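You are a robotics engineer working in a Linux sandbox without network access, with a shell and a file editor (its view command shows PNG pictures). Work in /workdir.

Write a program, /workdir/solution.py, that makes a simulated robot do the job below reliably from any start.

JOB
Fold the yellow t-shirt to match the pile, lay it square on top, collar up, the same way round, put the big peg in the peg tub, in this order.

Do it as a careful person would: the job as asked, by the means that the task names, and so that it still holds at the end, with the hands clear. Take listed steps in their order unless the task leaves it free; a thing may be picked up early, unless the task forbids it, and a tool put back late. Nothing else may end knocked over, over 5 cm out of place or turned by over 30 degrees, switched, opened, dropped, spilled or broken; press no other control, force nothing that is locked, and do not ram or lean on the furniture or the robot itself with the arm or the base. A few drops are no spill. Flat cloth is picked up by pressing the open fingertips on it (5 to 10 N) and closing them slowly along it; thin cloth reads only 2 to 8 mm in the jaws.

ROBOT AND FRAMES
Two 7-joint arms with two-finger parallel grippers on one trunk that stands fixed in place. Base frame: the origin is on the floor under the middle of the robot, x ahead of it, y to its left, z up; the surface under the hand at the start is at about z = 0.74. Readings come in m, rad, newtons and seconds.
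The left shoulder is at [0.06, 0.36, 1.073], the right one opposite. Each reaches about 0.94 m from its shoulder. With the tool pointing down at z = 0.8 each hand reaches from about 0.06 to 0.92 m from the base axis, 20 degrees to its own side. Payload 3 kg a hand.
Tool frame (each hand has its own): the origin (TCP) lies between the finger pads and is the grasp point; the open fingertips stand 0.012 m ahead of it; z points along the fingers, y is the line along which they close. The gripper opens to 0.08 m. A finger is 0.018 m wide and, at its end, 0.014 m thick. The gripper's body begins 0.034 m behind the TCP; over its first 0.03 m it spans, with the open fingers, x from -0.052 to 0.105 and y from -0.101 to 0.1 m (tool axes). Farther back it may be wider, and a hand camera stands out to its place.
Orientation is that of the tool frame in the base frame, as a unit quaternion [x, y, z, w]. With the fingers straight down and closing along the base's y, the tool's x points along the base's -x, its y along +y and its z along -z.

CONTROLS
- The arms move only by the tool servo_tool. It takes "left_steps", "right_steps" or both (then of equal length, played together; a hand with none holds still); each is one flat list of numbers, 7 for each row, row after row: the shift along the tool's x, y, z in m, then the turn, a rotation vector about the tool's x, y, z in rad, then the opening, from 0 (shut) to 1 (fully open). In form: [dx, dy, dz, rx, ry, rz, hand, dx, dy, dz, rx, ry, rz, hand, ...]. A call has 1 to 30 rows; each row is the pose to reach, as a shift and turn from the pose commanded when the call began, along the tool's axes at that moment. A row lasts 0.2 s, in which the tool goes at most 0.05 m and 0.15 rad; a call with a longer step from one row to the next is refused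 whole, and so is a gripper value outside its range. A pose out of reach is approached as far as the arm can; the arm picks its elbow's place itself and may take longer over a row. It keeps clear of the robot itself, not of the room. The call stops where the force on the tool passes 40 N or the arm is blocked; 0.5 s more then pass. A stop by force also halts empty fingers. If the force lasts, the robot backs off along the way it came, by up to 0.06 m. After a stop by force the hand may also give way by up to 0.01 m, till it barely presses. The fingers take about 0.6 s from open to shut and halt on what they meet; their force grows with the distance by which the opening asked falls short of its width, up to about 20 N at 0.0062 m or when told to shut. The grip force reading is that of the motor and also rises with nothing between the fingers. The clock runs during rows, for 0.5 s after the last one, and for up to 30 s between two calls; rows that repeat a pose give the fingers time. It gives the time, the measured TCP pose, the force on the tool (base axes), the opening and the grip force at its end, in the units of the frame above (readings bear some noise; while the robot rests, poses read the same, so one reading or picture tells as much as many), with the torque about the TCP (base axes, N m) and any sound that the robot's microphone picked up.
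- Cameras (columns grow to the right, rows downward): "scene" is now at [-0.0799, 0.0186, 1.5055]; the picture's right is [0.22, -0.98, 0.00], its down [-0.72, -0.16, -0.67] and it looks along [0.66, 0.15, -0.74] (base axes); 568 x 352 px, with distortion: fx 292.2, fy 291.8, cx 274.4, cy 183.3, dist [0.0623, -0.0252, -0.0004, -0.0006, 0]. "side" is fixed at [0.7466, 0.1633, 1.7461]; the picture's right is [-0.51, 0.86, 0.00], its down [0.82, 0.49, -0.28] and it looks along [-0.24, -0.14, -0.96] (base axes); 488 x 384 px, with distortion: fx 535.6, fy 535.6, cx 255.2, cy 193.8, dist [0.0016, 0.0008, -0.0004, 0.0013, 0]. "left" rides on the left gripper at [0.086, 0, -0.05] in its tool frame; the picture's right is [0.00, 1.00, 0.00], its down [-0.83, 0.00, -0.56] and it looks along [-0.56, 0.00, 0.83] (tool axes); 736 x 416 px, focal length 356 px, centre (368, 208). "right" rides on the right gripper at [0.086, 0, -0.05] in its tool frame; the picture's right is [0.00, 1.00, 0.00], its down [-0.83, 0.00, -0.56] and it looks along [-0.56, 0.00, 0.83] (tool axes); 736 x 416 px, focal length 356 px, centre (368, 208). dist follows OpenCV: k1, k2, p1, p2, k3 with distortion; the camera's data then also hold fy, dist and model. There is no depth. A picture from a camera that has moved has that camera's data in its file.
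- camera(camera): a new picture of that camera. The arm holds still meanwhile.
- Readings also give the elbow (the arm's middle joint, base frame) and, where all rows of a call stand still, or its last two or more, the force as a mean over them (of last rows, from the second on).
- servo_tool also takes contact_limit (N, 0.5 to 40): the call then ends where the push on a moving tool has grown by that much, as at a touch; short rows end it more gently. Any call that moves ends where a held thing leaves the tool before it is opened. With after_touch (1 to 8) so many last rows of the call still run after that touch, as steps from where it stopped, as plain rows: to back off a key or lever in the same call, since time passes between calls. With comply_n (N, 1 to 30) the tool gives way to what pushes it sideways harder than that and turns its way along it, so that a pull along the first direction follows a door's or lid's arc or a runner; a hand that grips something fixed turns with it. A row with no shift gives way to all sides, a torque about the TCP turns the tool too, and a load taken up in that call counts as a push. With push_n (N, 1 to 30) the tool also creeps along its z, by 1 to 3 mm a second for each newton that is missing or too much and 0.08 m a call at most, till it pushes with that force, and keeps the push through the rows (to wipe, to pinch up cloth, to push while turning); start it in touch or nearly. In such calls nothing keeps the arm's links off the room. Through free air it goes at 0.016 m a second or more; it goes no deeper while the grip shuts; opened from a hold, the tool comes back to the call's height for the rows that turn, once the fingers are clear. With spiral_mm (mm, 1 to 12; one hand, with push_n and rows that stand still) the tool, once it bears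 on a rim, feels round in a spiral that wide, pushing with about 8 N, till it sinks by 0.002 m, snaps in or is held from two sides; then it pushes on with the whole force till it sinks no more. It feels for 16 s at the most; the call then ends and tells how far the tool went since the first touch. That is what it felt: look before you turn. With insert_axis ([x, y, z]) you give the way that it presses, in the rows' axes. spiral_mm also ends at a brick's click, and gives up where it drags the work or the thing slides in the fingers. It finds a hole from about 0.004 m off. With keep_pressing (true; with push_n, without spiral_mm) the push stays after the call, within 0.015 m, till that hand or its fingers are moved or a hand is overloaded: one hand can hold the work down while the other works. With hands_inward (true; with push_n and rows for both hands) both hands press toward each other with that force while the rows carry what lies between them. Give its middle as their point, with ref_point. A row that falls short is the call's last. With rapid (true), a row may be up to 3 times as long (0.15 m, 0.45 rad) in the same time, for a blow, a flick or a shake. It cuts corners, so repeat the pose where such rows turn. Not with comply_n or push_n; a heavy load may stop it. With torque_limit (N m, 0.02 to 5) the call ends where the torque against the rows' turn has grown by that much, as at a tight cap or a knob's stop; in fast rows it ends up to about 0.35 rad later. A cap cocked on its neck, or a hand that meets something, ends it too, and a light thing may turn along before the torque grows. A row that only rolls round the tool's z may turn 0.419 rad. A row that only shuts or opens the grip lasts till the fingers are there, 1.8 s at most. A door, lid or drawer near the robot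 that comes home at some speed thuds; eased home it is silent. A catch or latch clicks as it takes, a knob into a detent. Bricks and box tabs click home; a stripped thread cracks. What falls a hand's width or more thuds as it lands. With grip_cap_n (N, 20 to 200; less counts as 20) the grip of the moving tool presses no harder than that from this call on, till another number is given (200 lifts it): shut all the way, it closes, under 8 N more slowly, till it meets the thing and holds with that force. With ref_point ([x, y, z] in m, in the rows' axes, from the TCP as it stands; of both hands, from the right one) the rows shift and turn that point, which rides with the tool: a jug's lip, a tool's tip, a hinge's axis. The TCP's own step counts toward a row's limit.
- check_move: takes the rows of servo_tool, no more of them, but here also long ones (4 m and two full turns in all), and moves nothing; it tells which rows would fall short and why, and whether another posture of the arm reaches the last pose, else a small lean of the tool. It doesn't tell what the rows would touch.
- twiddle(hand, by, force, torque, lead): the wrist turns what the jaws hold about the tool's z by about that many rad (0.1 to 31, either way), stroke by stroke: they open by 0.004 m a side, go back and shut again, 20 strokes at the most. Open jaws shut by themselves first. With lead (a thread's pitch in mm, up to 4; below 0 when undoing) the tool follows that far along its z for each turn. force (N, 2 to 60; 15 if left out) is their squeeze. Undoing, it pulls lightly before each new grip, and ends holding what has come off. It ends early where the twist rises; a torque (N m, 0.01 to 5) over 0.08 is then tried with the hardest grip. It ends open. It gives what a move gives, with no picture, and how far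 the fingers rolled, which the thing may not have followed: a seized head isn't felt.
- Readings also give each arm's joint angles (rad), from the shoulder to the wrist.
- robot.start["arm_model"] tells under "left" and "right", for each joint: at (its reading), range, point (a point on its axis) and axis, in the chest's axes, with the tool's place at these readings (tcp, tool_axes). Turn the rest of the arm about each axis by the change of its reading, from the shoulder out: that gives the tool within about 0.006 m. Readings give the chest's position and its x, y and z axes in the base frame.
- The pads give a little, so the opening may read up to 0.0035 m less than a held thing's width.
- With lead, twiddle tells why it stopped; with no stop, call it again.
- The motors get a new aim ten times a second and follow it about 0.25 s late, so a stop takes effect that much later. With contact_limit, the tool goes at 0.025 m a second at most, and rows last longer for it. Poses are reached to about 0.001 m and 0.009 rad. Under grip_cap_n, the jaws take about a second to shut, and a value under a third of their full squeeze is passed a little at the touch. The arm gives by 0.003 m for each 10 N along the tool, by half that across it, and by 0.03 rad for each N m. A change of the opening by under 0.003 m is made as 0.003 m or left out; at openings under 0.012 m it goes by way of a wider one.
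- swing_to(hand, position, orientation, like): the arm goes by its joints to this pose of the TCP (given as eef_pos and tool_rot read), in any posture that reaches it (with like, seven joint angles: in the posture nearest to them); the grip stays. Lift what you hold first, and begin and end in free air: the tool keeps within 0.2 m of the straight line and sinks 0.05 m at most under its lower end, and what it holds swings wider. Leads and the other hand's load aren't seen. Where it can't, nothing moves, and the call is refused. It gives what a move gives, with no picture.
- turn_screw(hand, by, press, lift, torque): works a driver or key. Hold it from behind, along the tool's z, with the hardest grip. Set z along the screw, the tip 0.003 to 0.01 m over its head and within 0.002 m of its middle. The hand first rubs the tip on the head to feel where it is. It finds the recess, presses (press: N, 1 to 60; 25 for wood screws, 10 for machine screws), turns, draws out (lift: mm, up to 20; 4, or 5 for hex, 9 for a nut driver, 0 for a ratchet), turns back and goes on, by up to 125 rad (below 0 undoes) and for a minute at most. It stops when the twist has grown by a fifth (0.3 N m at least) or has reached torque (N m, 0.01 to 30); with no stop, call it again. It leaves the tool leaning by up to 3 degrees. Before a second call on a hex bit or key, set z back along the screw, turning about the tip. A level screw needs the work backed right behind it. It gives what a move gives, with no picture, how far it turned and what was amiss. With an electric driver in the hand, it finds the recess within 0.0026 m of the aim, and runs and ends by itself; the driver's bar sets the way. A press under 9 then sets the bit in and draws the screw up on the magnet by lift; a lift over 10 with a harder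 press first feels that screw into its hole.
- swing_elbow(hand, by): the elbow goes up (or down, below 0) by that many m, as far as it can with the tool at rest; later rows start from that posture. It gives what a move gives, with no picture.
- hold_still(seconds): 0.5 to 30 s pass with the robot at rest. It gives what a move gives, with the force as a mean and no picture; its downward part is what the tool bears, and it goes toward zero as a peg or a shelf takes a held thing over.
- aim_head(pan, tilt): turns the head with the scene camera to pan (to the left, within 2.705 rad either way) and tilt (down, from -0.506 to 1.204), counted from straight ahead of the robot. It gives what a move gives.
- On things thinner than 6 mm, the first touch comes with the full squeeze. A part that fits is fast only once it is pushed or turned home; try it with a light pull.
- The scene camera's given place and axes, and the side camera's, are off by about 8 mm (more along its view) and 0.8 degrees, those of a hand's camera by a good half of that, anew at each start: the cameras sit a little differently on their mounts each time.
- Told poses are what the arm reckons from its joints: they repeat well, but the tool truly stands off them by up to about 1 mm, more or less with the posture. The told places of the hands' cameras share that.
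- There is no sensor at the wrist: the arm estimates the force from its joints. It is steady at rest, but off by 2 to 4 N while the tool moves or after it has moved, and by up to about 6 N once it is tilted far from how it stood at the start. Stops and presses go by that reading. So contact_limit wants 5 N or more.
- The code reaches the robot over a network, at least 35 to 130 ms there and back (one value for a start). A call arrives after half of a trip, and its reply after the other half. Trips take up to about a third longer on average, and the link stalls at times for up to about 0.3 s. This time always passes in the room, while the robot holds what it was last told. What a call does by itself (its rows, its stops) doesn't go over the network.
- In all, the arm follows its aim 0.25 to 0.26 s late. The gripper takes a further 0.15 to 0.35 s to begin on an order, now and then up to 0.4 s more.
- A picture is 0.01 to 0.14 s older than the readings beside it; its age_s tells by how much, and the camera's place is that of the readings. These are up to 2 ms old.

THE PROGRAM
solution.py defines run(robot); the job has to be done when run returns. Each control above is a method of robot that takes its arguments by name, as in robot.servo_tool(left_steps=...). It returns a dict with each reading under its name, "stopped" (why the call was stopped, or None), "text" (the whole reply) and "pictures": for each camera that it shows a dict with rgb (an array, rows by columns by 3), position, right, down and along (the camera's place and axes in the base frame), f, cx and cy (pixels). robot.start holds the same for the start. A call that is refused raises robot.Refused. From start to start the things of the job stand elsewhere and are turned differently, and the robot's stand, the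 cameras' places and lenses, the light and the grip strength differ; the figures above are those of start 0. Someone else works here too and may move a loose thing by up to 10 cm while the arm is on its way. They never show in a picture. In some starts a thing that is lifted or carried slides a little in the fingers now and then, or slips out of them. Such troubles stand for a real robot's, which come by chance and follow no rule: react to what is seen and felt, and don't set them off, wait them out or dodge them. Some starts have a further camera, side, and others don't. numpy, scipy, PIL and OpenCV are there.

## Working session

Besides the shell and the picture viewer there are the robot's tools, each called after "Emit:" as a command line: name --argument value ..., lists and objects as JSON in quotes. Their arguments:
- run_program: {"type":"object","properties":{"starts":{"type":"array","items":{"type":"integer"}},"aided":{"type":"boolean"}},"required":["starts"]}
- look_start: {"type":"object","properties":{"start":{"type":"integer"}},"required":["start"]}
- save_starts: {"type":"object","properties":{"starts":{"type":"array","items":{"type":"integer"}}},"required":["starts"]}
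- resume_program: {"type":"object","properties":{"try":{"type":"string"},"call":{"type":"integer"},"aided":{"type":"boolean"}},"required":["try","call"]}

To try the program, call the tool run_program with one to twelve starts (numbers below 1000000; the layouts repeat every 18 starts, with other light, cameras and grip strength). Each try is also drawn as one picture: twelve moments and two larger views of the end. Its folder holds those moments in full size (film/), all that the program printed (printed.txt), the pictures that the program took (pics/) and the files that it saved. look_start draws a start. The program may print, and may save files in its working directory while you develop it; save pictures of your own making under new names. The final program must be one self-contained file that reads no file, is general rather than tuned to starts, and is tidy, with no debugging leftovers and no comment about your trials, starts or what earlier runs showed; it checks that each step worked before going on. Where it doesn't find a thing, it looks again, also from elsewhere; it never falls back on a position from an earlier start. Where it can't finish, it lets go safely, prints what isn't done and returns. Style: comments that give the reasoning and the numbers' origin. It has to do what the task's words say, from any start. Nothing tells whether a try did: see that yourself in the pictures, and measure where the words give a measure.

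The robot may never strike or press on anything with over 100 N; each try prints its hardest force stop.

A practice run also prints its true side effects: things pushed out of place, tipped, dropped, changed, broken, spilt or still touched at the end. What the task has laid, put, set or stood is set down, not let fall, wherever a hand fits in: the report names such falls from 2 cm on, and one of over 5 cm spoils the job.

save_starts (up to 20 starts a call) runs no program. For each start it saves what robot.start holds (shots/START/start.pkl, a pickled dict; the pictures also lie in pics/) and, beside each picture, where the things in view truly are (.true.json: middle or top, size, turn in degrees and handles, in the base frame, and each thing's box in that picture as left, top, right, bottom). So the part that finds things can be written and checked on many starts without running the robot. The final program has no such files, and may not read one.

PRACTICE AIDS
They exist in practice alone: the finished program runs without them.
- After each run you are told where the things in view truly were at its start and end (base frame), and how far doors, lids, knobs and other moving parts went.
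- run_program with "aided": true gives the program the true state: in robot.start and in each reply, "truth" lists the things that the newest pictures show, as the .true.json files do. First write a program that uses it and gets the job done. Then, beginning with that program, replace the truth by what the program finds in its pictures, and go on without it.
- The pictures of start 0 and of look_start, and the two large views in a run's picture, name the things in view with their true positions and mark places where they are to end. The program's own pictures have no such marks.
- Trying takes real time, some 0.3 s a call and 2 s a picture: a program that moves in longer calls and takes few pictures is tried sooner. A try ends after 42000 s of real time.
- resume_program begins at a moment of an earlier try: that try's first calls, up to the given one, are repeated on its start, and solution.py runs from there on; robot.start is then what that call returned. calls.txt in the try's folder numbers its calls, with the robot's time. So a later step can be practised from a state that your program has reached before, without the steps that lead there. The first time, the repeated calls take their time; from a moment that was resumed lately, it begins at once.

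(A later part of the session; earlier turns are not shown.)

View /workdir/pics/a.jpg

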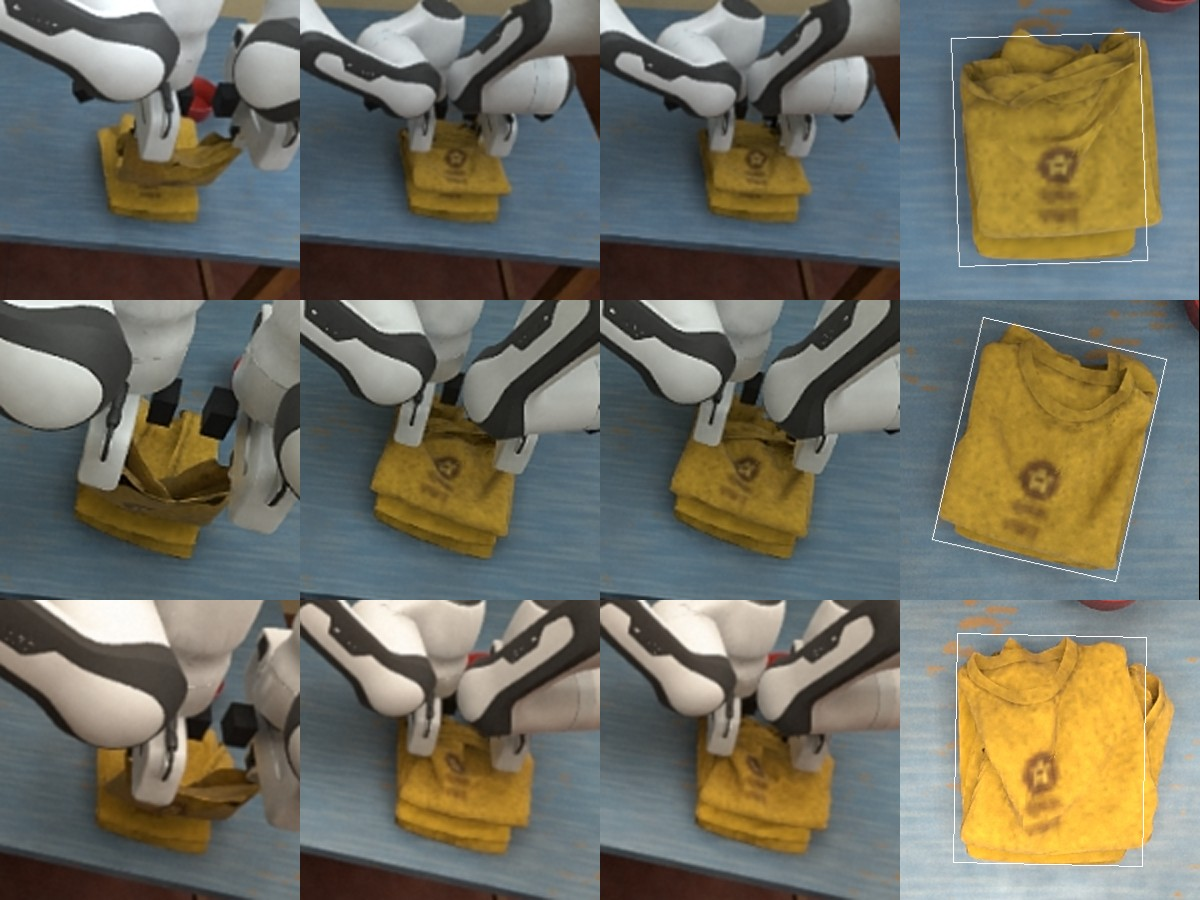

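```bash
cd /workdir; ls; wc -l src/*.py; cat build.sh; cat src/p1.py
```

```text
__pycache__
build.sh
dev
pics
runs
shots
solution.py
src
start0
   29 src/dbg.py
  332 src/p1.py
  184 src/p2.py
  579 src/p3.py
   15 src/x_first.py
    7 src/x_fold.py
   13 src/x_peg.py
   11 src/x_stack.py
 1170 total
#!/bin/bash
# build.sh dev [extra.py] | final
cd /workdir/src
if [ "$1" = final ]; then cat p1.py p2.py p3.py | grep -v '#DEV' > ../solution.py
else cat p1.py p2.py p3.py dbg.py $2 > ../solution.py; fi
python3 -m py_compile ../solution.py && wc -l ../solution.py
"""Fold the yellow t-shirt, lay it on the pile, then put the big peg in the tub.

The shirt is spread by its sleeves and then by its hem, till it lies face down with the
collar toward the robot. Both sides are folded in. Lifted by the shoulders, it is laid on
the pile in an S, hem first, which makes the last fold and brings the chest to the top.
Every step is planned on a fresh picture from above and checked on the next one.
Lengths are in m and angles in rad, in the base frame.
"""
import cv2
import numpy as np
from scipy.optimize import least_squares
from scipy.spatial.transform import Rotation

HANDS = ("left", "right")
SIDE = {"left": 1, "right": -1}
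SHOULDER = {"left": np.array([0.06, 0.36]), "right": np.array([0.06, -0.36])}
AHEAD, LEFT = np.array([1.0, 0.0]), np.array([0.0, 1.0])
TABLE_Z = 0.74
FINGERTIP = 0.012       # the fingertips stand this far ahead of the TCP
WIDE = 0.08             # the gripper's full opening

# Sizes of the things, as measured in pictures from above.
BODY_WIDTH = 0.32       # the flat shirt, from side seam to side seam
SHIRT_LENGTH = 0.435    # from the hem to the tips of the collar
SLEEVE_SPAN = 0.45      # between pinches at the sleeves' ends: spread, but not stretched
TUB_RADIUS, TUB_RIM, TUB_FLOOR = 0.06, TABLE_Z + 0.05, TABLE_Z + 0.004
PEG_LENGTH, PEG_HEIGHT = 0.072, 0.016
SHIRT_THICKNESS = 0.055     # freshly folded, before it settles


class Setback(Exception):
    """A step did not work. The caller lets go, looks again and tries anew."""


def unit(v):
    return np.asarray(v, float) / np.linalg.norm(v)


def heading(angle):
    return np.array([np.cos(angle), np.sin(angle)])


def bearing(v):
    return float(np.arctan2(v[1], v[0]))


def across(v):
    """The direction a quarter turn to the left of v."""
    return np.array([-v[1], v[0]])


def at(xy, z):
    return np.array([xy[0], xy[1], z], float)


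# ---------------------------------------------------------------- pictures as maps

# Pictures are redrawn as maps of a level plane, 2 mm a cell, with x up and y to the left.
MAP_CORNER, CELL, MAP_SHAPE = np.array([1.15, 0.95]), 0.002, (500, 850)


def cell_to_xy(column_row):
    return MAP_CORNER - np.asarray(column_row, float)[..., ::-1] * CELL


GRID = cell_to_xy(np.dstack(np.meshgrid(np.arange(MAP_SHAPE[1]), np.arange(MAP_SHAPE[0]))))


def to_pixel(camera, xy, z):
    d = np.concatenate([xy, np.full(xy.shape[:-1] + (1,), z)], -1) - camera["position"]
    depth = np.maximum(d @ camera["along"], 1e-3)
    return np.stack([camera["cx"] + camera["f"] * (d @ camera["right"]) / depth,
                     camera["cy"] + camera["f"] * (d @ camera["down"]) / depth], -1)


def to_plane(camera, pixel, z):
    ray = ((pixel[..., :1] - camera["cx"]) / camera["f"] * camera["right"]
           + (pixel[..., 1:] - camera["cy"]) / camera["f"] * camera["down"] + camera["along"])
    return (camera["position"] + ray * (z - camera["position"][2]) / ray[..., 2:])[..., :2]


def as_map(camera, z):
    """The picture as a map, true for what lies at height z. Unseen cells read 1."""
    pixel = to_pixel(camera, GRID, z).astype(np.float32)
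    return cv2.remap(camera["rgb"].astype(np.float32), pixel[..., 0], pixel[..., 1], cv2.INTER_LINEAR) + 1


def channels(image, blur=0.8):
    return cv2.split(cv2.GaussianBlur(image, (0, 0), blur))


# Colours are told by the ratios of their channels, which neither shade nor exposure changes.
def is_yellow(image):
    r, g, b = channels(image)       # blue/green is 0.3 on the shirts and 1.2 on the table
    return (b < 0.58 * g) & (g > 0.56 * r) & (g < 0.97 * r) & (r > 35)


def is_green(image):
    r, g, b = channels(image, 0.6)
    return (g > 1.3 * r) & (g > 1.1 * b) & (g > 30)


def is_red(image):
    r, g, b = channels(image)
    return (g < 0.55 * r) & (b < 0.6 * r) & (b > 0.55 * g) & (r > 35)


def is_table(image):
    r, g, b = channels(image, 2)
    return (b > 0.88 * r) & (r + g + b > 100)


def disc(radius):
    n = 2 * int(round(radius / CELL)) + 1
    return cv2.getStructuringElement(cv2.MORPH_ELLIPSE, (n, n))


def morph(mask, how, radius):
    return cv2.morphologyEx(mask.astype(np.uint8), how, disc(radius)) > 0


def area(mask):
    return np.count_nonzero(mask) * CELL ** 2


def patches(mask, least):
    """The connected parts of a mask with their holes filled, the largest first."""
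    contours = cv2.findContours(mask.astype(np.uint8), cv2.RETR_EXTERNAL, cv2.CHAIN_APPROX_NONE)[0]
    large = [c for c in contours if cv2.contourArea(c) * CELL ** 2 > least]
    return [cv2.drawContours(np.zeros(MAP_SHAPE, np.uint8), [c], 0, 1, -1) > 0
            for c in sorted(large, key=cv2.contourArea, reverse=True)]


def outline(mask):
    contours = cv2.findContours(mask.astype(np.uint8), cv2.RETR_EXTERNAL, cv2.CHAIN_APPROX_NONE)[0]
    return cell_to_xy(max(contours, key=len)[:, 0])


# ---------------------------------------------------------------- the hand cameras' mounts

def remounted(camera, error):
    """The camera, shifted by error[:3] and turned by error[3:] in its own axes."""
    axes = np.array([camera["right"], camera["down"], camera["along"]], float)
    right, down, along = Rotation.from_rotvec(error[3:]).as_matrix().T @ axes
    return dict(camera, position=np.asarray(camera["position"]) + error[:3] @ axes,
                right=right, down=down, along=along)


def table_grain(camera):
    """The fine pattern of the bare table, and where the table is bare."""
    image = as_map(camera, TABLE_Z)
    light = np.log(image[..., 0] + 0.5 * image[..., 1] + 4)
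    grain = cv2.GaussianBlur(light, (0, 0), 0.9) - cv2.GaussianBlur(light, (0, 0), 4)
    bare = morph(is_table(image), cv2.MORPH_CLOSE, 0.012) & (np.abs(grain) < 0.28)
    bare = morph(bare, cv2.MORPH_ERODE, 0.012)
    return grain * bare, bare


def match_grain(first, second, half=20, search=14):
    """Rows of: a place in the first map, the same in the second, how sharply x and y are fixed."""
    found, reach = [], half + search
    for row in range(reach, MAP_SHAPE[0] - reach, half):
        for column in range(reach, MAP_SHAPE[1] - reach, half):
            tile = np.s_[row - half:row + half + 1, column - half:column + half + 1]
            if min(first[1][tile].mean(), second[1][tile].mean()) < 0.9:
                continue
            around = second[0][row - reach:row + reach + 1, column - reach:column + reach + 1]
            fit = cv2.matchTemplate(around, first[0][tile], cv2.TM_CCOEFF_NORMED)
            i, j = np.unravel_index(fit.argmax(), fit.shape)
            if fit[i, j] < 0.6 or min(i, j) < 1 or max(i, j) >= 2 * search:
                continue
            before, after = np.array([fit[i, j - 1], fit[i - 1, j]]), np.array([fit[i, j + 1], fit[i + 1, j]])
            sharp = 2 * fit[i, j] - before - after + 1e-6
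            shift = (after - before) / (2 * sharp) + [j - search, i - search]
            found.append(np.r_[cell_to_xy([column, row]), cell_to_xy(shift + [column, row]), np.sqrt(sharp[::-1])])
    return np.array(found).reshape(-1, 6)


def mount_error(cameras):
    """How a hand's camera sits on its mount: the error that makes its views of the table agree.

    Left alone it misplaces things by up to 1 cm, too much for pinching a cloth's edge.
    """
    grains, pairs = [table_grain(c) for c in cameras], []
    for i in range(len(cameras)):
        for j in range(i):
            m = match_grain(grains[i], grains[j])
            pairs.append((i, j, to_pixel(cameras[i], m[:, :2], TABLE_Z),
                          to_pixel(cameras[j], m[:, 2:4], TABLE_Z), m[:, 4:]))

    def misfit(error):
        seen = [remounted(c, error) for c in cameras]
        gaps = [((to_plane(seen[i], a, TABLE_Z) - to_plane(seen[j], b, TABLE_Z)) * weight / 0.0004).ravel()
                for i, j, a, b, weight in pairs]
        # The stated errors of the mount (5 mm, 0.008 rad) hold the answer where matches are few.
        return np.concatenate(gaps + [error[:3] / 0.005, error[3:] / 0.008])

    return least_squares(misfit, np.zeros(6), loss="soft_l1", x_scale=0.005).x


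# ---------------------------------------------------------------- shapes

class Frame:
    """Axes on the table: u along a thing, v to the left of that."""

    def __init__(self, origin, along):
        self.origin, self.along = np.asarray(origin, float), unit(along)
        self.left = across(self.along)

    def local(self, xy):
        return (xy - self.origin) @ self.along, (xy - self.origin) @ self.left

    def place(self, u, v):
        return self.origin + u * self.along + v * self.left


def fit_box(mask):
    """The tightest rectangle round a mask: its frame (along its longer side, pointing ahead), length, width."""
    centre, size, degrees = cv2.minAreaRect(outline(mask).astype(np.float32))
    along = heading(np.radians(degrees) + (0 if size[0] >= size[1] else np.pi / 2))
    return Frame(centre, along if along[0] >= 0 else -along), max(size), min(size)


def find_print(image, cloth):
    """The chest print within a cloth: darker than the cloth round it and, unlike shade, less yellow."""
    r, g, b = channels(image)
    inside = morph(cloth, cv2.MORPH_ERODE, 0.012)
    if not inside.any():
        return inside
    around = cv2.morphologyEx(g, cv2.MORPH_CLOSE, disc(0.016))
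    dark = inside & (g < 0.72 * around) & (b / g > 1.2 * np.median((b / g)[inside]) + 0.03)
    return morph(dark, cv2.MORPH_OPEN, 0.002)


def find_hem(mask):
    """The hem, if the cloth ends somewhere in a square U as wide as the body.

    Gives a frame in the middle of the hem that points away from the collar, and the width.
    """
    edge, best = outline(mask), (0.0045, None)      # a hem's outline keeps within 3 mm of the U
    for angle in np.radians(np.arange(360)):
        u, v = edge @ heading(angle), edge @ across(heading(angle))
        end = np.percentile(u, 96)
        lower = u > end - 0.18
        flanks = v[lower & (u < end - 0.03)]
        if len(flanks) < 40:
            continue
        right, left = np.percentile(flanks, [25, 75])
        miss = np.minimum(np.abs(u - end), np.minimum(np.abs(v - right), np.abs(v - left)))
        score = np.minimum(miss[lower], 0.03).mean()
        if 0.85 < (left - right) / BODY_WIDTH < 1.1 and score < best[0]:
            middle = end * heading(angle) + (left + right) / 2 * across(heading(angle))
            best = (score, (Frame(middle, heading(angle)), left - right))
    note("hem score %.4f" % best[0]) #DEV
    return best[1]


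def side_edge(mask, frame, u, side):
    """The v of the cloth's left (side 1) or right (side -1) edge at u; 0 where there is no cloth."""
    us, vs = frame.local(GRID[mask])
    near = np.abs(us - u) < 0.006
    return side * (side * vs[near]).max() if near.any() else 0.0


def folded_edge(mask, frame, side):
    """A frame along one side of the shirt with its origin level with the hem, if that side is straight."""
    us = np.linspace(-0.03, -0.38, 15)
    vs = np.array([side_edge(mask, frame, u, side) for u in us])
    slope, offset = np.polyfit(us, vs, 1)
    if np.abs(vs - slope * us - offset).max() > 0.015:
        return None
    edge = Frame(frame.place(0, offset), frame.along + slope * frame.left)
    return Frame(edge.place(np.percentile(edge.local(outline(mask))[0], 95), 0), edge.along)


def collar_edge(mask, frame, v):
    """The u of the cloth's edge at the collar end, at v."""
    us, vs = frame.local(GRID[mask])
    near = np.abs(vs - v) < 0.002
    return us[near].min() if near.any() else np.nan


def find_collar(mask, frame):
    """The u of the collar's tips, the v of its middle, and how far its outline is from a flat one's."""
    vs = np.arange(-0.13, 0.13, 0.003)
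    seen = np.array([collar_edge(mask, frame, v) for v in vs])
    fits = []
    for middle in np.arange(-0.045, 0.045, 0.002):
        d = np.abs(vs - middle)
        # Tips 0.055 m from the middle, the nape 0.018 m deep, the shoulders sloping by 1 in 2.
        shape = np.where(d < 0.055, 0.018 * (1 - (d / 0.055) ** 2), 0.5 * (d - 0.055))
        gap = (seen - shape)[(d < 0.075) & np.isfinite(seen)]
        if len(gap) > 35:
            fits.append((np.abs(gap - np.median(gap)).mean(), np.median(gap), middle))
    misfit, tips, middle = min(fits, default=(np.inf, 0.0, 0.0))
    return tips, middle, misfit


def farthest_corner(mask, toward=np.zeros(2), outward=1.0):
    """The corner that scores most by its distance from the middle and along `toward`; and the way in from it."""
    edge, cloth = outline(mask), GRID[mask]
    off = edge - cloth.mean(0)
    tip = edge[np.argmax(outward * np.linalg.norm(off, axis=1) + off @ toward)]
    return tip, unit(cloth[np.linalg.norm(cloth - tip, axis=1) < 0.06].mean(0) - tip)


def spot_within(mask, wish, depth):
    """The place nearest to `wish` that is at least `depth` inside the cloth."""
    inner = GRID[morph(mask, cv2.MORPH_ERODE, depth)]
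    return inner[np.argmin(np.linalg.norm(inner - wish, axis=1))]


def find_peg(camera, within):
    """The frame of the largest green bar in that part of the map, or None."""
    green = is_green(as_map(camera, TABLE_Z + 0.7 * PEG_HEIGHT)) & within
    for patch in patches(morph(green, cv2.MORPH_CLOSE, 0.006), 0.0003):
        frame, length, width = fit_box(patch)
        if 0.7 < length / PEG_LENGTH < 1.35 and width < 0.6 * length:
            return frame
    return None


def find_tub(camera, within):
    """The middle of the red tub's rim, or None."""
    red = is_red(as_map(camera, TUB_RIM)) & within
    for patch in patches(morph(red, cv2.MORPH_CLOSE, 0.006), 0.004):
        edge, start = outline(patch), GRID[patch].mean(0)
        # On the camera's side the outline is the tub's foot; a robust fit keeps to the rim.
        fit = least_squares(lambda c: np.linalg.norm(edge - c, axis=1) - TUB_RADIUS, start, loss="cauchy", f_scale=0.002)
        if np.mean(np.abs(fit.fun) < 0.004) > 0.4:
            return fit.x
    return None
```

```bash
cd /workdir; cat src/p2.py; cat src/dbg.py
```

```text
# ---------------------------------------------------------------- the arms

def tool(yaw, lean=(0.0, 0.0)):
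    """Fingers down and the camera looking along yaw; lean swings the fingers that way, by its length."""
    return (Rotation.from_rotvec([lean[1], -lean[0], 0.0]) * Rotation.from_euler("z", yaw)
            * Rotation.from_quat([0, 1, 0, 0]))


def tool_at(hand, place, yaw, level=False):
    """The tool at a place (xy on the table, or xyz), leaning as little as its reach asks for.

    Upright, a hand reaches 0.79 m from its shoulder's axis at z = 0.86 and less above and below
    (0.72 m of arm swing round the shoulder); low down it needs 0.32 m at least. A lean of 1 rad
    adds 0.17 m to either, but past 0.33 rad the camera would come down on the table.
    With `level` it leans only round the line on which the fingers close, so that both touch.
    """
    out, z = np.asarray(place[:2]) - SHOULDER[hand], place[2] if len(place) > 2 else TABLE_Z
    radius, reach = np.linalg.norm(out), 0.072 + np.sqrt(0.72 ** 2 - (z - 0.86) ** 2)
    lean = (max(radius - reach, 0) + (min(radius - 0.32, 0) if z < 1.0 else 0)) / 0.17
    way = unit(out)
    if level and abs(way @ heading(yaw)) > 0.3:
        lean, way = lean / (way @ heading(yaw)), heading(yaw)
    return tool(yaw, np.clip(lean, -0.33, 0.33) * way)


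def easy_yaw(hand, xy, yaw):
    """This yaw or its opposite, whichever leaves the wrist clear of its limits."""
    middle = bearing(xy - SHOULDER[hand]) - SIDE[hand] * np.pi / 4
    off = (yaw - middle + np.pi) % (2 * np.pi) - np.pi
    return middle + (off if abs(off) < 2.2 else off - np.sign(off) * np.pi)


def hand_hull(opening):
    """Points on the underside of the gripper's body and on its fingers, in the tool's axes."""
    body = [(x, y, -0.034) for x in np.linspace(-0.052, 0.105, 9) for y in np.linspace(-0.101, 0.101, 11)]
    fingers = [(x, side * (opening / 2 + thick), z) for x in (-0.009, 0.009) for side in (-1, 1)
               for thick, z in ((0, FINGERTIP), (0.014, FINGERTIP), (0.022, -0.012), (0.03, -0.03))]
    return np.array(body), np.array(fingers)


class Arms:
    """Moves in the base frame. A way is a list of (position, rotation, opening); None keeps the last."""

    def __init__(self, robot):
        self.robot, self.now = robot, robot.start
        self.model = robot.start["arm_model"]
        self.opening = {h: min(robot.start[h + "_opening"], WIDE) for h in HANDS}
        self.mount = {h: np.zeros(6) for h in HANDS}
        self.pressing = {}      # rows count from the pose asked, which a pressing hand stands short of

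    def pose(self, hand):
        return np.array(self.now[hand + "_eef_pos"]), Rotation.from_quat(self.now[hand + "_tool_rot"])

    def gap(self, hand):
        return self.now[hand + "_opening"]

    def holds(self, hand):
        """Shut jaws read 0 when empty and 2 mm or more on cloth."""
        return self.opening[hand] == 0 and self.gap(hand) > 0.0008

    def picture(self, hand):
        reply = self.robot.camera(camera=hand)
        tell_truth(reply) #DEV
        return remounted(reply["pictures"][hand], self.mount[hand])

    def posture(self, hand, position, rotation):
        """Joint angles that reach a pose with the elbow straight up, and by how much they miss it."""
        model = self.model[hand]
        chest, limits, axes = np.array(self.now["chest position"]), np.array(model["range"]), np.array(model["axis"])

        def misfit(angles):
            turn, shift = np.eye(3), chest.copy()
            steps = Rotation.from_rotvec(axes * (angles - model["at"])[:, None]).as_matrix()
            for point, step in zip(np.array(model["point"]), steps):
                shift, turn = shift + turn @ (point - step @ point), turn @ step
            twist = Rotation.from_matrix(model["tool_axes"] @ turn.T @ rotation.as_matrix()).as_rotvec()
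            return np.r_[turn @ model["tcp"] + shift - position, 0.3 * twist, 0.003 * angles[2]]

        low, high = limits[:, 0] + 0.05, limits[:, 1] - 0.05
        base = bearing(position[:2] - SHOULDER[hand]) * axes[0][2]
        fits = [least_squares(misfit, np.clip([base, 0.3, 0, 2, 0, 0.8, wrist], low + 0.01, high - 0.01),
                              bounds=(low, high), max_nfev=60) for wrist in (-2.3, 0.7)]
        best = min(fits, key=lambda fit: fit.cost)
        return best.x, np.linalg.norm(best.fun[:6])

    def rows(self, ways, step):
        """Cuts ways of equal length into rows that the hands play together."""
        last = {h: (*self.pose(h), self.opening[h]) for h in ways}
        rows = {h: [] for h in ways}
        for goals in zip(*ways.values()):
            legs, count = {}, 1
            for hand, goal in zip(ways, goals):
                goal = [old if new is None else new for old, new in zip(last[hand], (*goal, None, None))]
                goal[0] = np.asarray(goal[0], float)
                shift, turn = goal[0] - last[hand][0], (last[hand][1].inv() * goal[1]).as_rotvec()
                count = max(count, int(np.ceil(max(np.linalg.norm(shift) / step, np.linalg.norm(turn) / 0.13))))
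                legs[hand], last[hand] = (last[hand], shift, turn, goal[2]), goal
            for hand, ((position, rotation, _), shift, turn, opening) in legs.items():
                rows[hand] += [(position + t * shift, rotation * Rotation.from_rotvec(t * turn), opening)
                               for t in np.arange(1, count + 1) / count]
        return rows

    def encode(self, rows):
        steps = {}
        for hand, poses in rows.items():
            origin, rotation = self.pressing.get(hand) or self.pose(hand)
            back = rotation.inv()
            steps[hand + "_steps"] = [float(x) for p, r, opening in poses
                                      for x in (*back.apply(p - origin), *(back * r).as_rotvec(), opening / WIDE)]
        return steps

    def can_move(self, ways):
        """Whether the robot finds these ways in reach and its arms clear of each other."""
        return "short" not in self.robot.check_move(**self.encode(self.rows(ways, 0.1)))["text"]

    def move(self, ways, step=0.045, press=False, **options):
        """Plays the ways; a row lasts 0.2 s. With contact_limit, tells whether a touch ended them."""
        rows = self.rows(ways, step)
        for first in range(0, len(next(iter(rows.values()))), 30):
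            part = {h: r[first:first + 30] for h, r in rows.items()}
            try:
                self.now = self.robot.servo_tool(**self.encode(part), **options)
            except self.robot.Refused as why:
                raise Setback(f"a move was refused: {why}")
            tell_state(self) #DEV
            for hand, poses in part.items():
                self.opening[hand] = poses[-1][2]
                self.pressing[hand] = poses[-1][:2] if press and not self.now["stopped"] else None
            if self.now["stopped"]:
                if "contact_limit" in options and "left the tool" not in self.now["stopped"]:
                    return True
                raise Setback(f"a move was stopped: {self.now['stopped']}")
            for hand, poses in part.items():
                position, rotation = self.pose(hand)
                if np.linalg.norm(position - poses[-1][0]) > 0.02 or (rotation.inv() * poses[-1][1]).magnitude() > 0.2:
                    raise Setback(f"the {hand} hand fell short of its goal")
        return False

    def carry(self, ways, step=0.045):
        """A move with something in each of these hands, which must still be there after it."""
        self.move(ways, step)
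        if not all(self.holds(hand) for hand in ways):
            raise Setback("it slipped out of the fingers")

    def work_jaws(self, openings, count=4, heights=None, **options):
        """Opens or shuts the jaws on the spot, the hands pressing down to `heights` if those are given.

        A row that only works the jaws lasts till they arrive, and on cloth they never do;
        a roll to and fro of under a degree keeps the rows at their 0.2 s.
        """
        ways = {}
        for hand, opening in openings.items():
            position, rotation = self.pressing.get(hand) or self.pose(hand)
            position = at(position, heights[hand]) if heights else position
            ways[hand] = [(position, rotation * Rotation.from_rotvec([0, 0, 0.012 * (i % 2)]),
                           None if heights and i == 0 else opening) for i in range(count + 1)]
        self.move(ways, press=True, **options)

    def swing(self, hand, position, rotation):
        """Takes an empty hand through free air, ending elbow up: left to itself the elbow drifts inward."""
        position = np.asarray(position, float)
        like = self.posture(hand, position, rotation)[0]
        try:
            self.now = self.robot.swing_to(hand=hand, position=position.tolist(), like=like.tolist(),
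                                           orientation=rotation.as_quat().tolist())
            self.pressing[hand] = None
            tell_state(self, "swing") #DEV
        except self.robot.Refused as why:
            note("swing refused", why) #DEV
            pass
        if np.linalg.norm(self.pose(hand)[0] - position) > 0.01:
            self.move({hand: [(position, rotation)]})

    def rise(self, height=0.90, opening=None):
        """Lifts every hand that is lower straight up: a swing may sag 0.05 m, and the pile reaches 0.83 m."""
        ways = {}
        for hand in HANDS:
            position, rotation = self.pose(hand)
            if position[2] < height - 0.005:
                ways[hand] = [(at(position, height), None, opening)]
        if ways:
            self.move(ways)


import os, time, pickle
T0=time.time(); LOG=open('log.txt','a'); START=int(os.getcwd().split('start')[-1].split('_')[0])
def _f(a):
    if isinstance(a,(float,np.floating)): return '%.4f'%a
    if isinstance(a,(tuple,list,np.ndarray)): return '['+' '.join(_f(x) for x in a)+']'
    return str(a)
def note(*a): print('[%4.0f]'%(time.time()-T0),*[_f(x) for x in a],file=LOG,flush=True)
def tell_state(arms,tag='move'):
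    L=arms.now
    note(' ',tag,'t=%.1f'%L['time_s'],*['%s %s F%s o%.1f g%.0f q%s|'%(h[0],np.round(L[h+'_eef_pos'],3),np.round(L[h+'_force']).astype(int),1000*L[h+'_opening'],L[h+'_gripper_force'],np.round(L[h+'_joint angles'],1)[[0,1,2,4]]) for h in HANDS],(L.get('stopped') or '')[:90],*[l[:150] for l in L['text'].split('\n') if 'short' in l or 'sound' in l or 'thud' in l])
def tell_truth(o):
    for t in o.get('truth') or []:
        if t['name']=='yellow t-shirt': note('TRUTH',str([t['own_corners'],t['neck'],t['lies_open'],t.get('top_z'),'C',t['corners']]).replace(', ',' ').replace('0.','.'))
        if t['name'] in ('big peg','peg tub') and 'centre' in t and PEGT: note('   T',t['name'],t['centre'],t['yaw'],t['tilt'])
PEGT=False
def peek(job,cam='scene'): tell_truth(job.arms.robot.camera(camera=cam))
def checkpoint(job,tag):
    note('CHECKPOINT',tag,'t=%.1f'%job.arms.now['time_s'])
    d={k:v for k,v in job.__dict__.items() if k!='arms'}; d={k:((v.origin,v.along) if isinstance(v,Frame) else v) for k,v in d.items()}
    pickle.dump((d,job.arms.mount,job.arms.model),open('state.pkl','wb'))
def restore(robot,run):
    d,mount,model=pickle.load(open(f'/workdir/runs/{run}/state.pkl','rb')); robot.start['arm_model']=model
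    job=Job(robot); job.__dict__.update(d); job.__dict__.update({k:Frame(*v) for k,v in d.items() if isinstance(v,tuple)}); job.arms.mount=mount
    for h in HANDS:
        if robot.start[h+'_gripper_force']>4: job.arms.opening[h]=0
    return job
V=dict(depth=0.019,scoop=0.0,opening=0.032,land=0.06,z=0.03,open=0.024,sweep=0.05)
```

```bash
cd /workdir; sed -n 1,300p src/p3.py
```

```text
# ---------------------------------------------------------------- the job

LOOK_PITCH = 0.45       # leaning back by this, a hand's camera looks almost straight down
PEG_OPENING = 0.036     # 8 mm of play on either side of the peg
OUTWARD = {"left": -np.pi / 2, "right": np.pi / 2}      # cameras outside, so the hands can stand close


class Job:
    def __init__(self, robot):
        self.arms = Arms(robot)
        self.stacked = False
        self.folding = None     # once folding has begun: where the shirt should lie
        self.last, self.hem_lays = None, 0
        self.half = 0.097 #DEV

    # ------------------------------------------------------------ looking

    def park(self, hand):
        """Out of the other hand's way and view."""
        place = np.array([0.42, SIDE[hand] * 0.45, 1.05])
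        if np.linalg.norm(self.arms.pose(hand)[0] - place) > 0.02:
            self.arms.swing(hand, place, tool(0))

    def view(self, hand, position, yaw=0.0):
        """A picture from above, with the jaws wide open so that they hide little."""
        self.arms.swing(hand, position, tool(yaw, -LOOK_PITCH * heading(yaw)))
        if self.arms.opening[hand] < WIDE:
            self.arms.work_jaws({hand: WIDE})
        return self.arms.picture(hand)

    def look(self, hand, xy, height=1.27):
        self.arms.rise(opening=WIDE)
        self.park("right" if hand == "left" else "left")
        return self.view(hand, at(xy, height))

    def survey(self):
        """Three views by each hand give its camera's mount, the table's edges and the pile."""
        self.arms.rise()
        views = {}
        for hand in HANDS:
            side = SIDE[hand]
            self.park("right" if hand == "left" else "left")
            # Half a turn shows the camera's sideways errors, a shift its height and roll.
            taken = [self.view(hand, (0.56, side * 0.25, 1.22), -side * np.pi),
                     self.view(hand, (0.58, side * 0.15, 1.20)),
                     self.view(hand, (0.50, side * 0.30, 1.27))]
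            self.arms.mount[hand] = mount_error(taken)
            views[hand] = [remounted(camera, self.arms.mount[hand]) for camera in taken]
        self.find_table([camera for hand in HANDS for camera in views[hand]])
        self.find_pile(views["right"][2])
        self.pile_face = self.height_of_top(views["right"][0], views["right"][2])
        self.pile_top = self.pile_face + 0.007      # the collar and the folds stand this much over the chest
        self.find_pile(views["right"][2], self.pile_face)

    def find_table(self, cameras):
        bare = np.any([is_table(as_map(camera, TABLE_Z)) for camera in cameras], axis=0)
        found = patches(morph(bare, cv2.MORPH_OPEN, 0.02), 0.3)
        if not found:
            raise Setback("the table is not in sight")
        # Medians over lines, because grey things beside the table may join its patch here and there.
        x, y = np.where(found[0], GRID[..., 0], np.nan), np.where(found[0], GRID[..., 1], np.nan)
        columns, rows = found[0].sum(0) > 150, found[0].sum(1) > 400
        self.near = np.percentile(np.nanmin(x[:, columns], 0), 70)
        self.far = np.median(np.nanmax(x[:, columns], 0))
        self.right_end, self.left_end = np.median(np.nanmin(y[rows], 1)), np.median(np.nanmax(y[rows], 1))
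        note("table", self.near, self.far, self.right_end, self.left_end) #DEV

    def over_table(self, margin):
        """The map's cells over the table, or within `margin` of it."""
        x, y = GRID[..., 0], GRID[..., 1]
        return ((x > self.near - margin) & (x < self.far + margin)
                & (y > self.right_end - margin) & (y < self.left_end + margin))

    def cloths(self, image):
        return patches(morph(is_yellow(image) & self.over_table(0.04), cv2.MORPH_OPEN, 0.004), 0.01)

    def find_pile(self, camera, top=TABLE_Z + 0.04):
        """The pile is the yellow rectangle with a print."""
        image = as_map(camera, top)
        for cloth in self.cloths(image):
            frame, length, width = fit_box(cloth)
            printed = find_print(image, cloth)
            if area(cloth) > 0.85 * length * width and length < 0.3 and area(printed) > 0.0002:
                self.pile, self.pile_length, self.pile_width = frame, length, width
                self.pile_print = GRID[patches(morph(printed, cv2.MORPH_CLOSE, 0.004), 0)[0]].mean(0)
                self.pile_edge = GRID[cloth][:, 1].max()
                note("pile", frame.origin, np.degrees(bearing(frame.along)), length, width, top, "print", frame.local(self.pile_print), area(printed)) #DEV
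                return
        raise Setback("the pile is not in sight")

    def height_of_top(self, first, second):
        """The height at which two views of the pile's middle agree best."""
        u, v = self.pile.local(GRID)
        middle = GRID[(np.abs(u) < 0.08) & (np.abs(v) < 0.05)][None]

        def green(camera, z):
            pixel = to_pixel(camera, middle, z).astype(np.float32)
            return cv2.remap(camera["rgb"], pixel[..., 0], pixel[..., 1], cv2.INTER_LINEAR)[0, :, 1]

        return max(TABLE_Z + np.arange(0.01, 0.12, 0.001),
                   key=lambda z: np.corrcoef(green(first, z), green(second, z))[0, 1])

    def on_pile(self, xy, margin):
        u, v = self.pile.local(xy)
        return (np.abs(u) < self.pile_length / 2 + margin) & (np.abs(v) < self.pile_width / 2 + margin)

    def see_shirt(self):
        """The loose shirt's map and mask, seen by the left hand."""
        for xy in ((0.54, 0.22), (0.60, 0.05), (0.48, 0.42)):
            image = as_map(self.look("left", xy), TABLE_Z + 0.005)
            image[self.on_pile(GRID, 0.012)] = 1
            # What is left of the pile here, by perspective, is a sliver; the shirt covers 0.03 m2 or more.
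            found = [c for c in self.cloths(image) if area(morph(c, cv2.MORPH_OPEN, 0.025)) > 0.006]
            if found:
                return image, found[0]
        raise Setback("the shirt is not in sight")

    # ------------------------------------------------------------ handling cloth

    def pinch(self, spots, opening, surface=TABLE_Z):
        """Takes the cloth at spots = {hand: (xy, rotation, the way further into the cloth)}."""
        arms = self.arms
        for hand, (xy, rotation, _) in spots.items():
            arms.swing(hand, at(xy, surface + 0.14), rotation)
        arms.move({h: [(at(xy, surface + 0.045), rotation, opening)] for h, (xy, rotation, _) in spots.items()}, 0.025)
        for deeper in (0, 0.005, 0.012):
            todo = {h: xy + deeper * inward for h, (xy, _, inward) in spots.items() if not arms.holds(h)}
            if deeper:
                arms.work_jaws(dict.fromkeys(todo, opening + deeper))
                arms.move({h: [(at(arms.pose(h)[0], surface + 0.035),), (at(xy, surface + 0.035),)] for h, xy in todo.items()})
            # Down to 8 mm over the surface, feeling for anything thick; then 7 mm more, which
            # presses two layers with 5 N and four with 10 N.
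            touched = arms.move({h: [(at(xy, surface + FINGERTIP + 0.008),)] for h, xy in todo.items()},
                                contact_limit=12)
            heights = {h: arms.pose(h)[0][2] - 0.004 if touched else surface + FINGERTIP + 0.001 for h in todo}
            arms.work_jaws(dict.fromkeys(todo, 0), heights=heights, grip_cap_n=20)
            # On a thick bunch the jaws may stall with a weak grip; a second bite firms it.
            weak = [h for h in todo if arms.holds(h) and arms.now[h + "_gripper_force"] < 12]
            if weak:
                arms.work_jaws(dict.fromkeys(weak, 0.013), count=2)
                arms.work_jaws(dict.fromkeys(weak, 0))
            # A poor bite shows on lifting by 1 cm, which leaves the cloth where it is.
            arms.move({h: [(at(arms.pose(h)[0], heights[h] + 0.012),)] * 2 for h in todo})
            if all(arms.holds(h) for h in spots):
                return
        raise Setback("the fingers did not catch the cloth")

    def release(self, hands, onward=np.zeros(2)):
        """Opens a little and leaves slantwise, which tips the pinched edge over that way."""
        arms = self.arms
        arms.work_jaws(dict.fromkeys(hands, 0.024), count=3)
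        arms.move({h: [(arms.pose(h)[0] + at(0.008 * k * onward, 0.02 * k * k),) for k in (0.5, 1, 1.5)]
                   for h in hands})

    def side_by_side(self, stations, spacing, yaw=0.0):
        """Ways for both hands, `spacing` apart across yaw, through stations (xy, z) of their middle."""
        ways = {}
        for hand in HANDS:
            offset = SIDE[hand] * spacing / 2 * across(heading(yaw))
            ways[hand] = []
            for xy, z in stations:
                place = at(xy + offset, z)
                ways[hand].append((place, tool_at(hand, place, yaw + OUTWARD[hand])))
        return ways

    def let_go(self):
        """After a setback: cloth still in hand is lowered onto the free part of the table, not dropped."""
        arms = self.arms
        held = [h for h in HANDS if arms.holds(h)]
        try:
            if held and max(arms.pose(h)[0][2] for h in held) > TABLE_Z + 0.05:
                middle = np.mean([arms.pose(h)[0] for h in held], axis=0)
                shift = np.array([0.5, 0.2]) - middle[:2]
                high = 1.3 if self.on_pile(middle[:2], 0.12) else max(middle[2], 0.9)
                for hand in set(HANDS) - set(held):
                    arms.move({hand: [(at(arms.pose(hand)[0], max(arms.pose(hand)[0][2], 0.92)), None, WIDE)]})
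                    self.park(hand)
                arms.move({h: [(at(arms.pose(h)[0], high),), (at(arms.pose(h)[0][:2] + shift, high),),
                               (at(arms.pose(h)[0][:2] + shift, 0.86),)] for h in held})
                arms.move({h: [(at(arms.pose(h)[0], TABLE_Z + 0.04),)] for h in held}, contact_limit=8)
        except Setback:
            pass
        try:
            arms.work_jaws({h: max(arms.opening[h], 0.035) for h in HANDS})
            arms.rise()
        except Setback:
            pass

    # ------------------------------------------------------------ spreading the shirt

    def lane(self):
        """Where the flat shirt is to lie: the x of its collar's tips and the y of its middle.

        The left hand needs 0.32 m from its shoulder, and the right sleeve reaches 0.25 m toward the pile.
        """
        return max(self.near + 0.03, 0.34), max(self.pile_edge + 0.27, 0.19)

    def draw_out(self, cloth, corner, inward):
        """The left hand lifts the shirt by a corner and lays it in a line; the right takes the far end."""
        arms, middle = self.arms, GRID[cloth].mean(0)
        spot = corner + 0.006 * inward      # a small bite: a deeper one catches the layers above as well
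        self.pinch({"left": (spot, tool_at("left", spot, easy_yaw("left", spot, bearing(inward)), True), inward)}, 0.024)
        x = np.clip(middle[0], self.near + 0.22, max(0.54, self.near + 0.22))
        y = max(self.pile_edge + 0.07, -0.04)
        # The shirt hangs 0.5 m at most. Sinking at 45 degrees lays it down without piling it up.
        arms.carry({"left": [(at(spot, 0.95),), ((x, y, 1.31), tool(OUTWARD["left"])), ((x, y + 0.08, 1.23),),
                             ((x, y + 0.30, 1.03),), ((x, y + 0.46, 0.86),)]})
        arms.swing("right", (x, y - 0.04, 1.02), tool(OUTWARD["right"], -0.15 * LEFT))
        image = as_map(arms.picture("right"), TABLE_Z + 0.008)
        image[self.on_pile(GRID, 0.012)] = 1
        lines = [c for c in self.cloths(image) if GRID[c][:, 1].max() > y + 0.2]
        if not lines:
            raise Setback("the end of the shirt is not in sight")
        line, edge = lines[0], outline(lines[0])
        if edge[:, 1].min() > y + 0.14:
            # It has not fallen open. With this corner laid out clear of the rest, the next bite is a clean one.
            arms.carry({"left": [((x, y + 0.55, 0.765),)]})
            self.release(["left"])
            raise Setback("the shirt did not fall open")
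        end = line & (GRID[..., 1] < edge[:, 1].min() + 0.1)
        # The other sleeve is a tab too narrow for a 0.13 m disc. It lies on the collar's
        # side of the line, which is the far one unless the near one has the clearly larger tab.
        tabs, beyond = end & ~morph(line, cv2.MORPH_OPEN, 0.065), GRID[..., 0] > GRID[end][:, 0].mean()
        side = -1 if area(tabs & ~beyond) > 1.7 * area(tabs & beyond) else 1
        tip = edge[np.argmax(edge @ [0.5 * side, -1])]
        spot = spot_within(line, tip, 0.015)
        note("tab", side, area(tabs & ~beyond), area(tabs & beyond), tip, spot) #DEV
        self.pinch({"right": (spot, tool_at("right", spot, OUTWARD["right"]), LEFT)}, 0.04)
        return min(SLEEVE_SPAN, np.linalg.norm(arms.pose("left")[0] - arms.pose("right")[0]) + 0.03)

    def lay_by_sleeves(self, span):
        """Hung from both sleeves the body falls flat; laid toward the robot it leaves the hem in the open."""
        x, y = max(self.near + 0.05, 0.39), self.lane()[1]
        self.arms.carry(self.side_by_side([((x + 0.24, y), 1.0), ((x + 0.34, y), 1.13), ((x + 0.28, y), 1.07),
                                           ((x + 0.08, y), 0.83), ((x, y), 0.765)], span))
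        self.release(HANDS)

    def lay_by_hem(self, cloth, hem, width):
        """Hung from the hem the shoulders fall open too; laid away from the robot it is flat."""
        corners = [spot_within(cloth, hem.place(-0.014, s * (width / 2 - 0.016)), 0.01) for s in (1, -1)]
        corners.sort(key=lambda xy: -xy[1])
        inward = unit(corners[1] - corners[0])
        self.pinch({hand: (xy, tool_at(hand, xy, bearing(SIDE[hand] * inward)), -hem.along)
                    for hand, xy in zip(HANDS, corners)}, 0.034)
        x, y = self.lane()
        # The collar lands 0.04 m early, with the hands going forward, so that its tips are dragged out flat.
        self.arms.carry(self.side_by_side([((x + 0.24, y), 0.97), ((x, y), 1.21), ((x - 0.08, y), 1.21),
                                           ((x - 0.03, y), 1.17), ((x + 0.10, y), 1.06), ((x + 0.34, y), 0.83),
                                           ((x + 0.42, y), 0.768)], np.linalg.norm(corners[0] - corners[1])))
        self.release(HANDS, AHEAD)

    def lies_flat(self, cloth, hem, width):
        if hem.along[0] < 0.95 or width < 0.95 * BODY_WIDTH:
            return False
        tips, middle, misfit = find_collar(cloth, hem)
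        note("flat?", hem.origin, np.degrees(bearing(hem.along)), width, "collar", tips, middle, misfit) #DEV
        return -tips > SHIRT_LENGTH - 0.015 and abs(middle) < 0.02 and misfit < 0.0055

    def lay_by_apex(self, cloth):
        """If one hand had a corner of the hem, the free sleeve is now the apex of a triangle, on that
        hand's side. That hand takes the apex, the other its sleeve again."""
        corners = {h: farthest_corner(cloth, SIDE[h] * LEFT - 0.5 * AHEAD, 0) for h in HANDS}
        apex = farthest_corner(cloth, AHEAD, 0.5)
        corners[min(HANDS, key=lambda h: abs(corners[h][0][1] - apex[0][1]))] = apex
        spots = {h: spot_within(cloth, xy, 0.012) for h, (xy, _) in corners.items()}
        self.pinch({h: (xy, tool_at(h, xy, easy_yaw(h, xy, bearing(corners[h][1])), True), corners[h][1])
                    for h, xy in spots.items()}, 0.034)
        self.lay_by_sleeves(min(SLEEVE_SPAN, np.linalg.norm(spots["left"] - spots["right"]) + 0.06))

    def spread_further(self, image, cloth):
        """One step toward a flat shirt, or the first fold if it is flat."""
        hem, width = find_hem(cloth) or (None, 0)
        face_up = hem is not None and area(find_print(image, cloth) & (hem.local(GRID)[0] > -0.28)) > 0.0002
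        last, self.last = self.last, None
        if hem and not face_up and self.lies_flat(cloth, hem, width):
            self.fold_right(cloth, hem)
        elif hem and not face_up and hem.along[0] > 0.6 and self.hem_lays < 3:
            self.hem_lays += 1
            self.lay_by_hem(cloth, hem, width)
        elif last == "sleeves" and not hem:
            self.lay_by_apex(cloth)
        else:
            # What sticks out farthest is a sleeve or a corner of the hem. Face up, the
            # hands have to change sleeves.
            toward = hem.left * -1.0 - 0.3 * hem.along if face_up else 0.15 * LEFT
            self.hem_lays = 0
            self.lay_by_sleeves(self.draw_out(cloth, *farthest_corner(cloth, toward)))
            self.last = "sleeves"

    # ------------------------------------------------------------ folding

    def fold_side(self, cloth, frame, side, line, slide=0.0):
        """Turns one side over along v = line, the left hand at the hem and the right at the sleeve.

        With `slide` the hands first draw the whole shirt that far outward.
        """
        arms, out, yaw, spots, radii = self.arms, side * frame.left, bearing(frame.along), {}, {}
        for hand, u in (("left", -0.022), ("right", -0.335)):
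```

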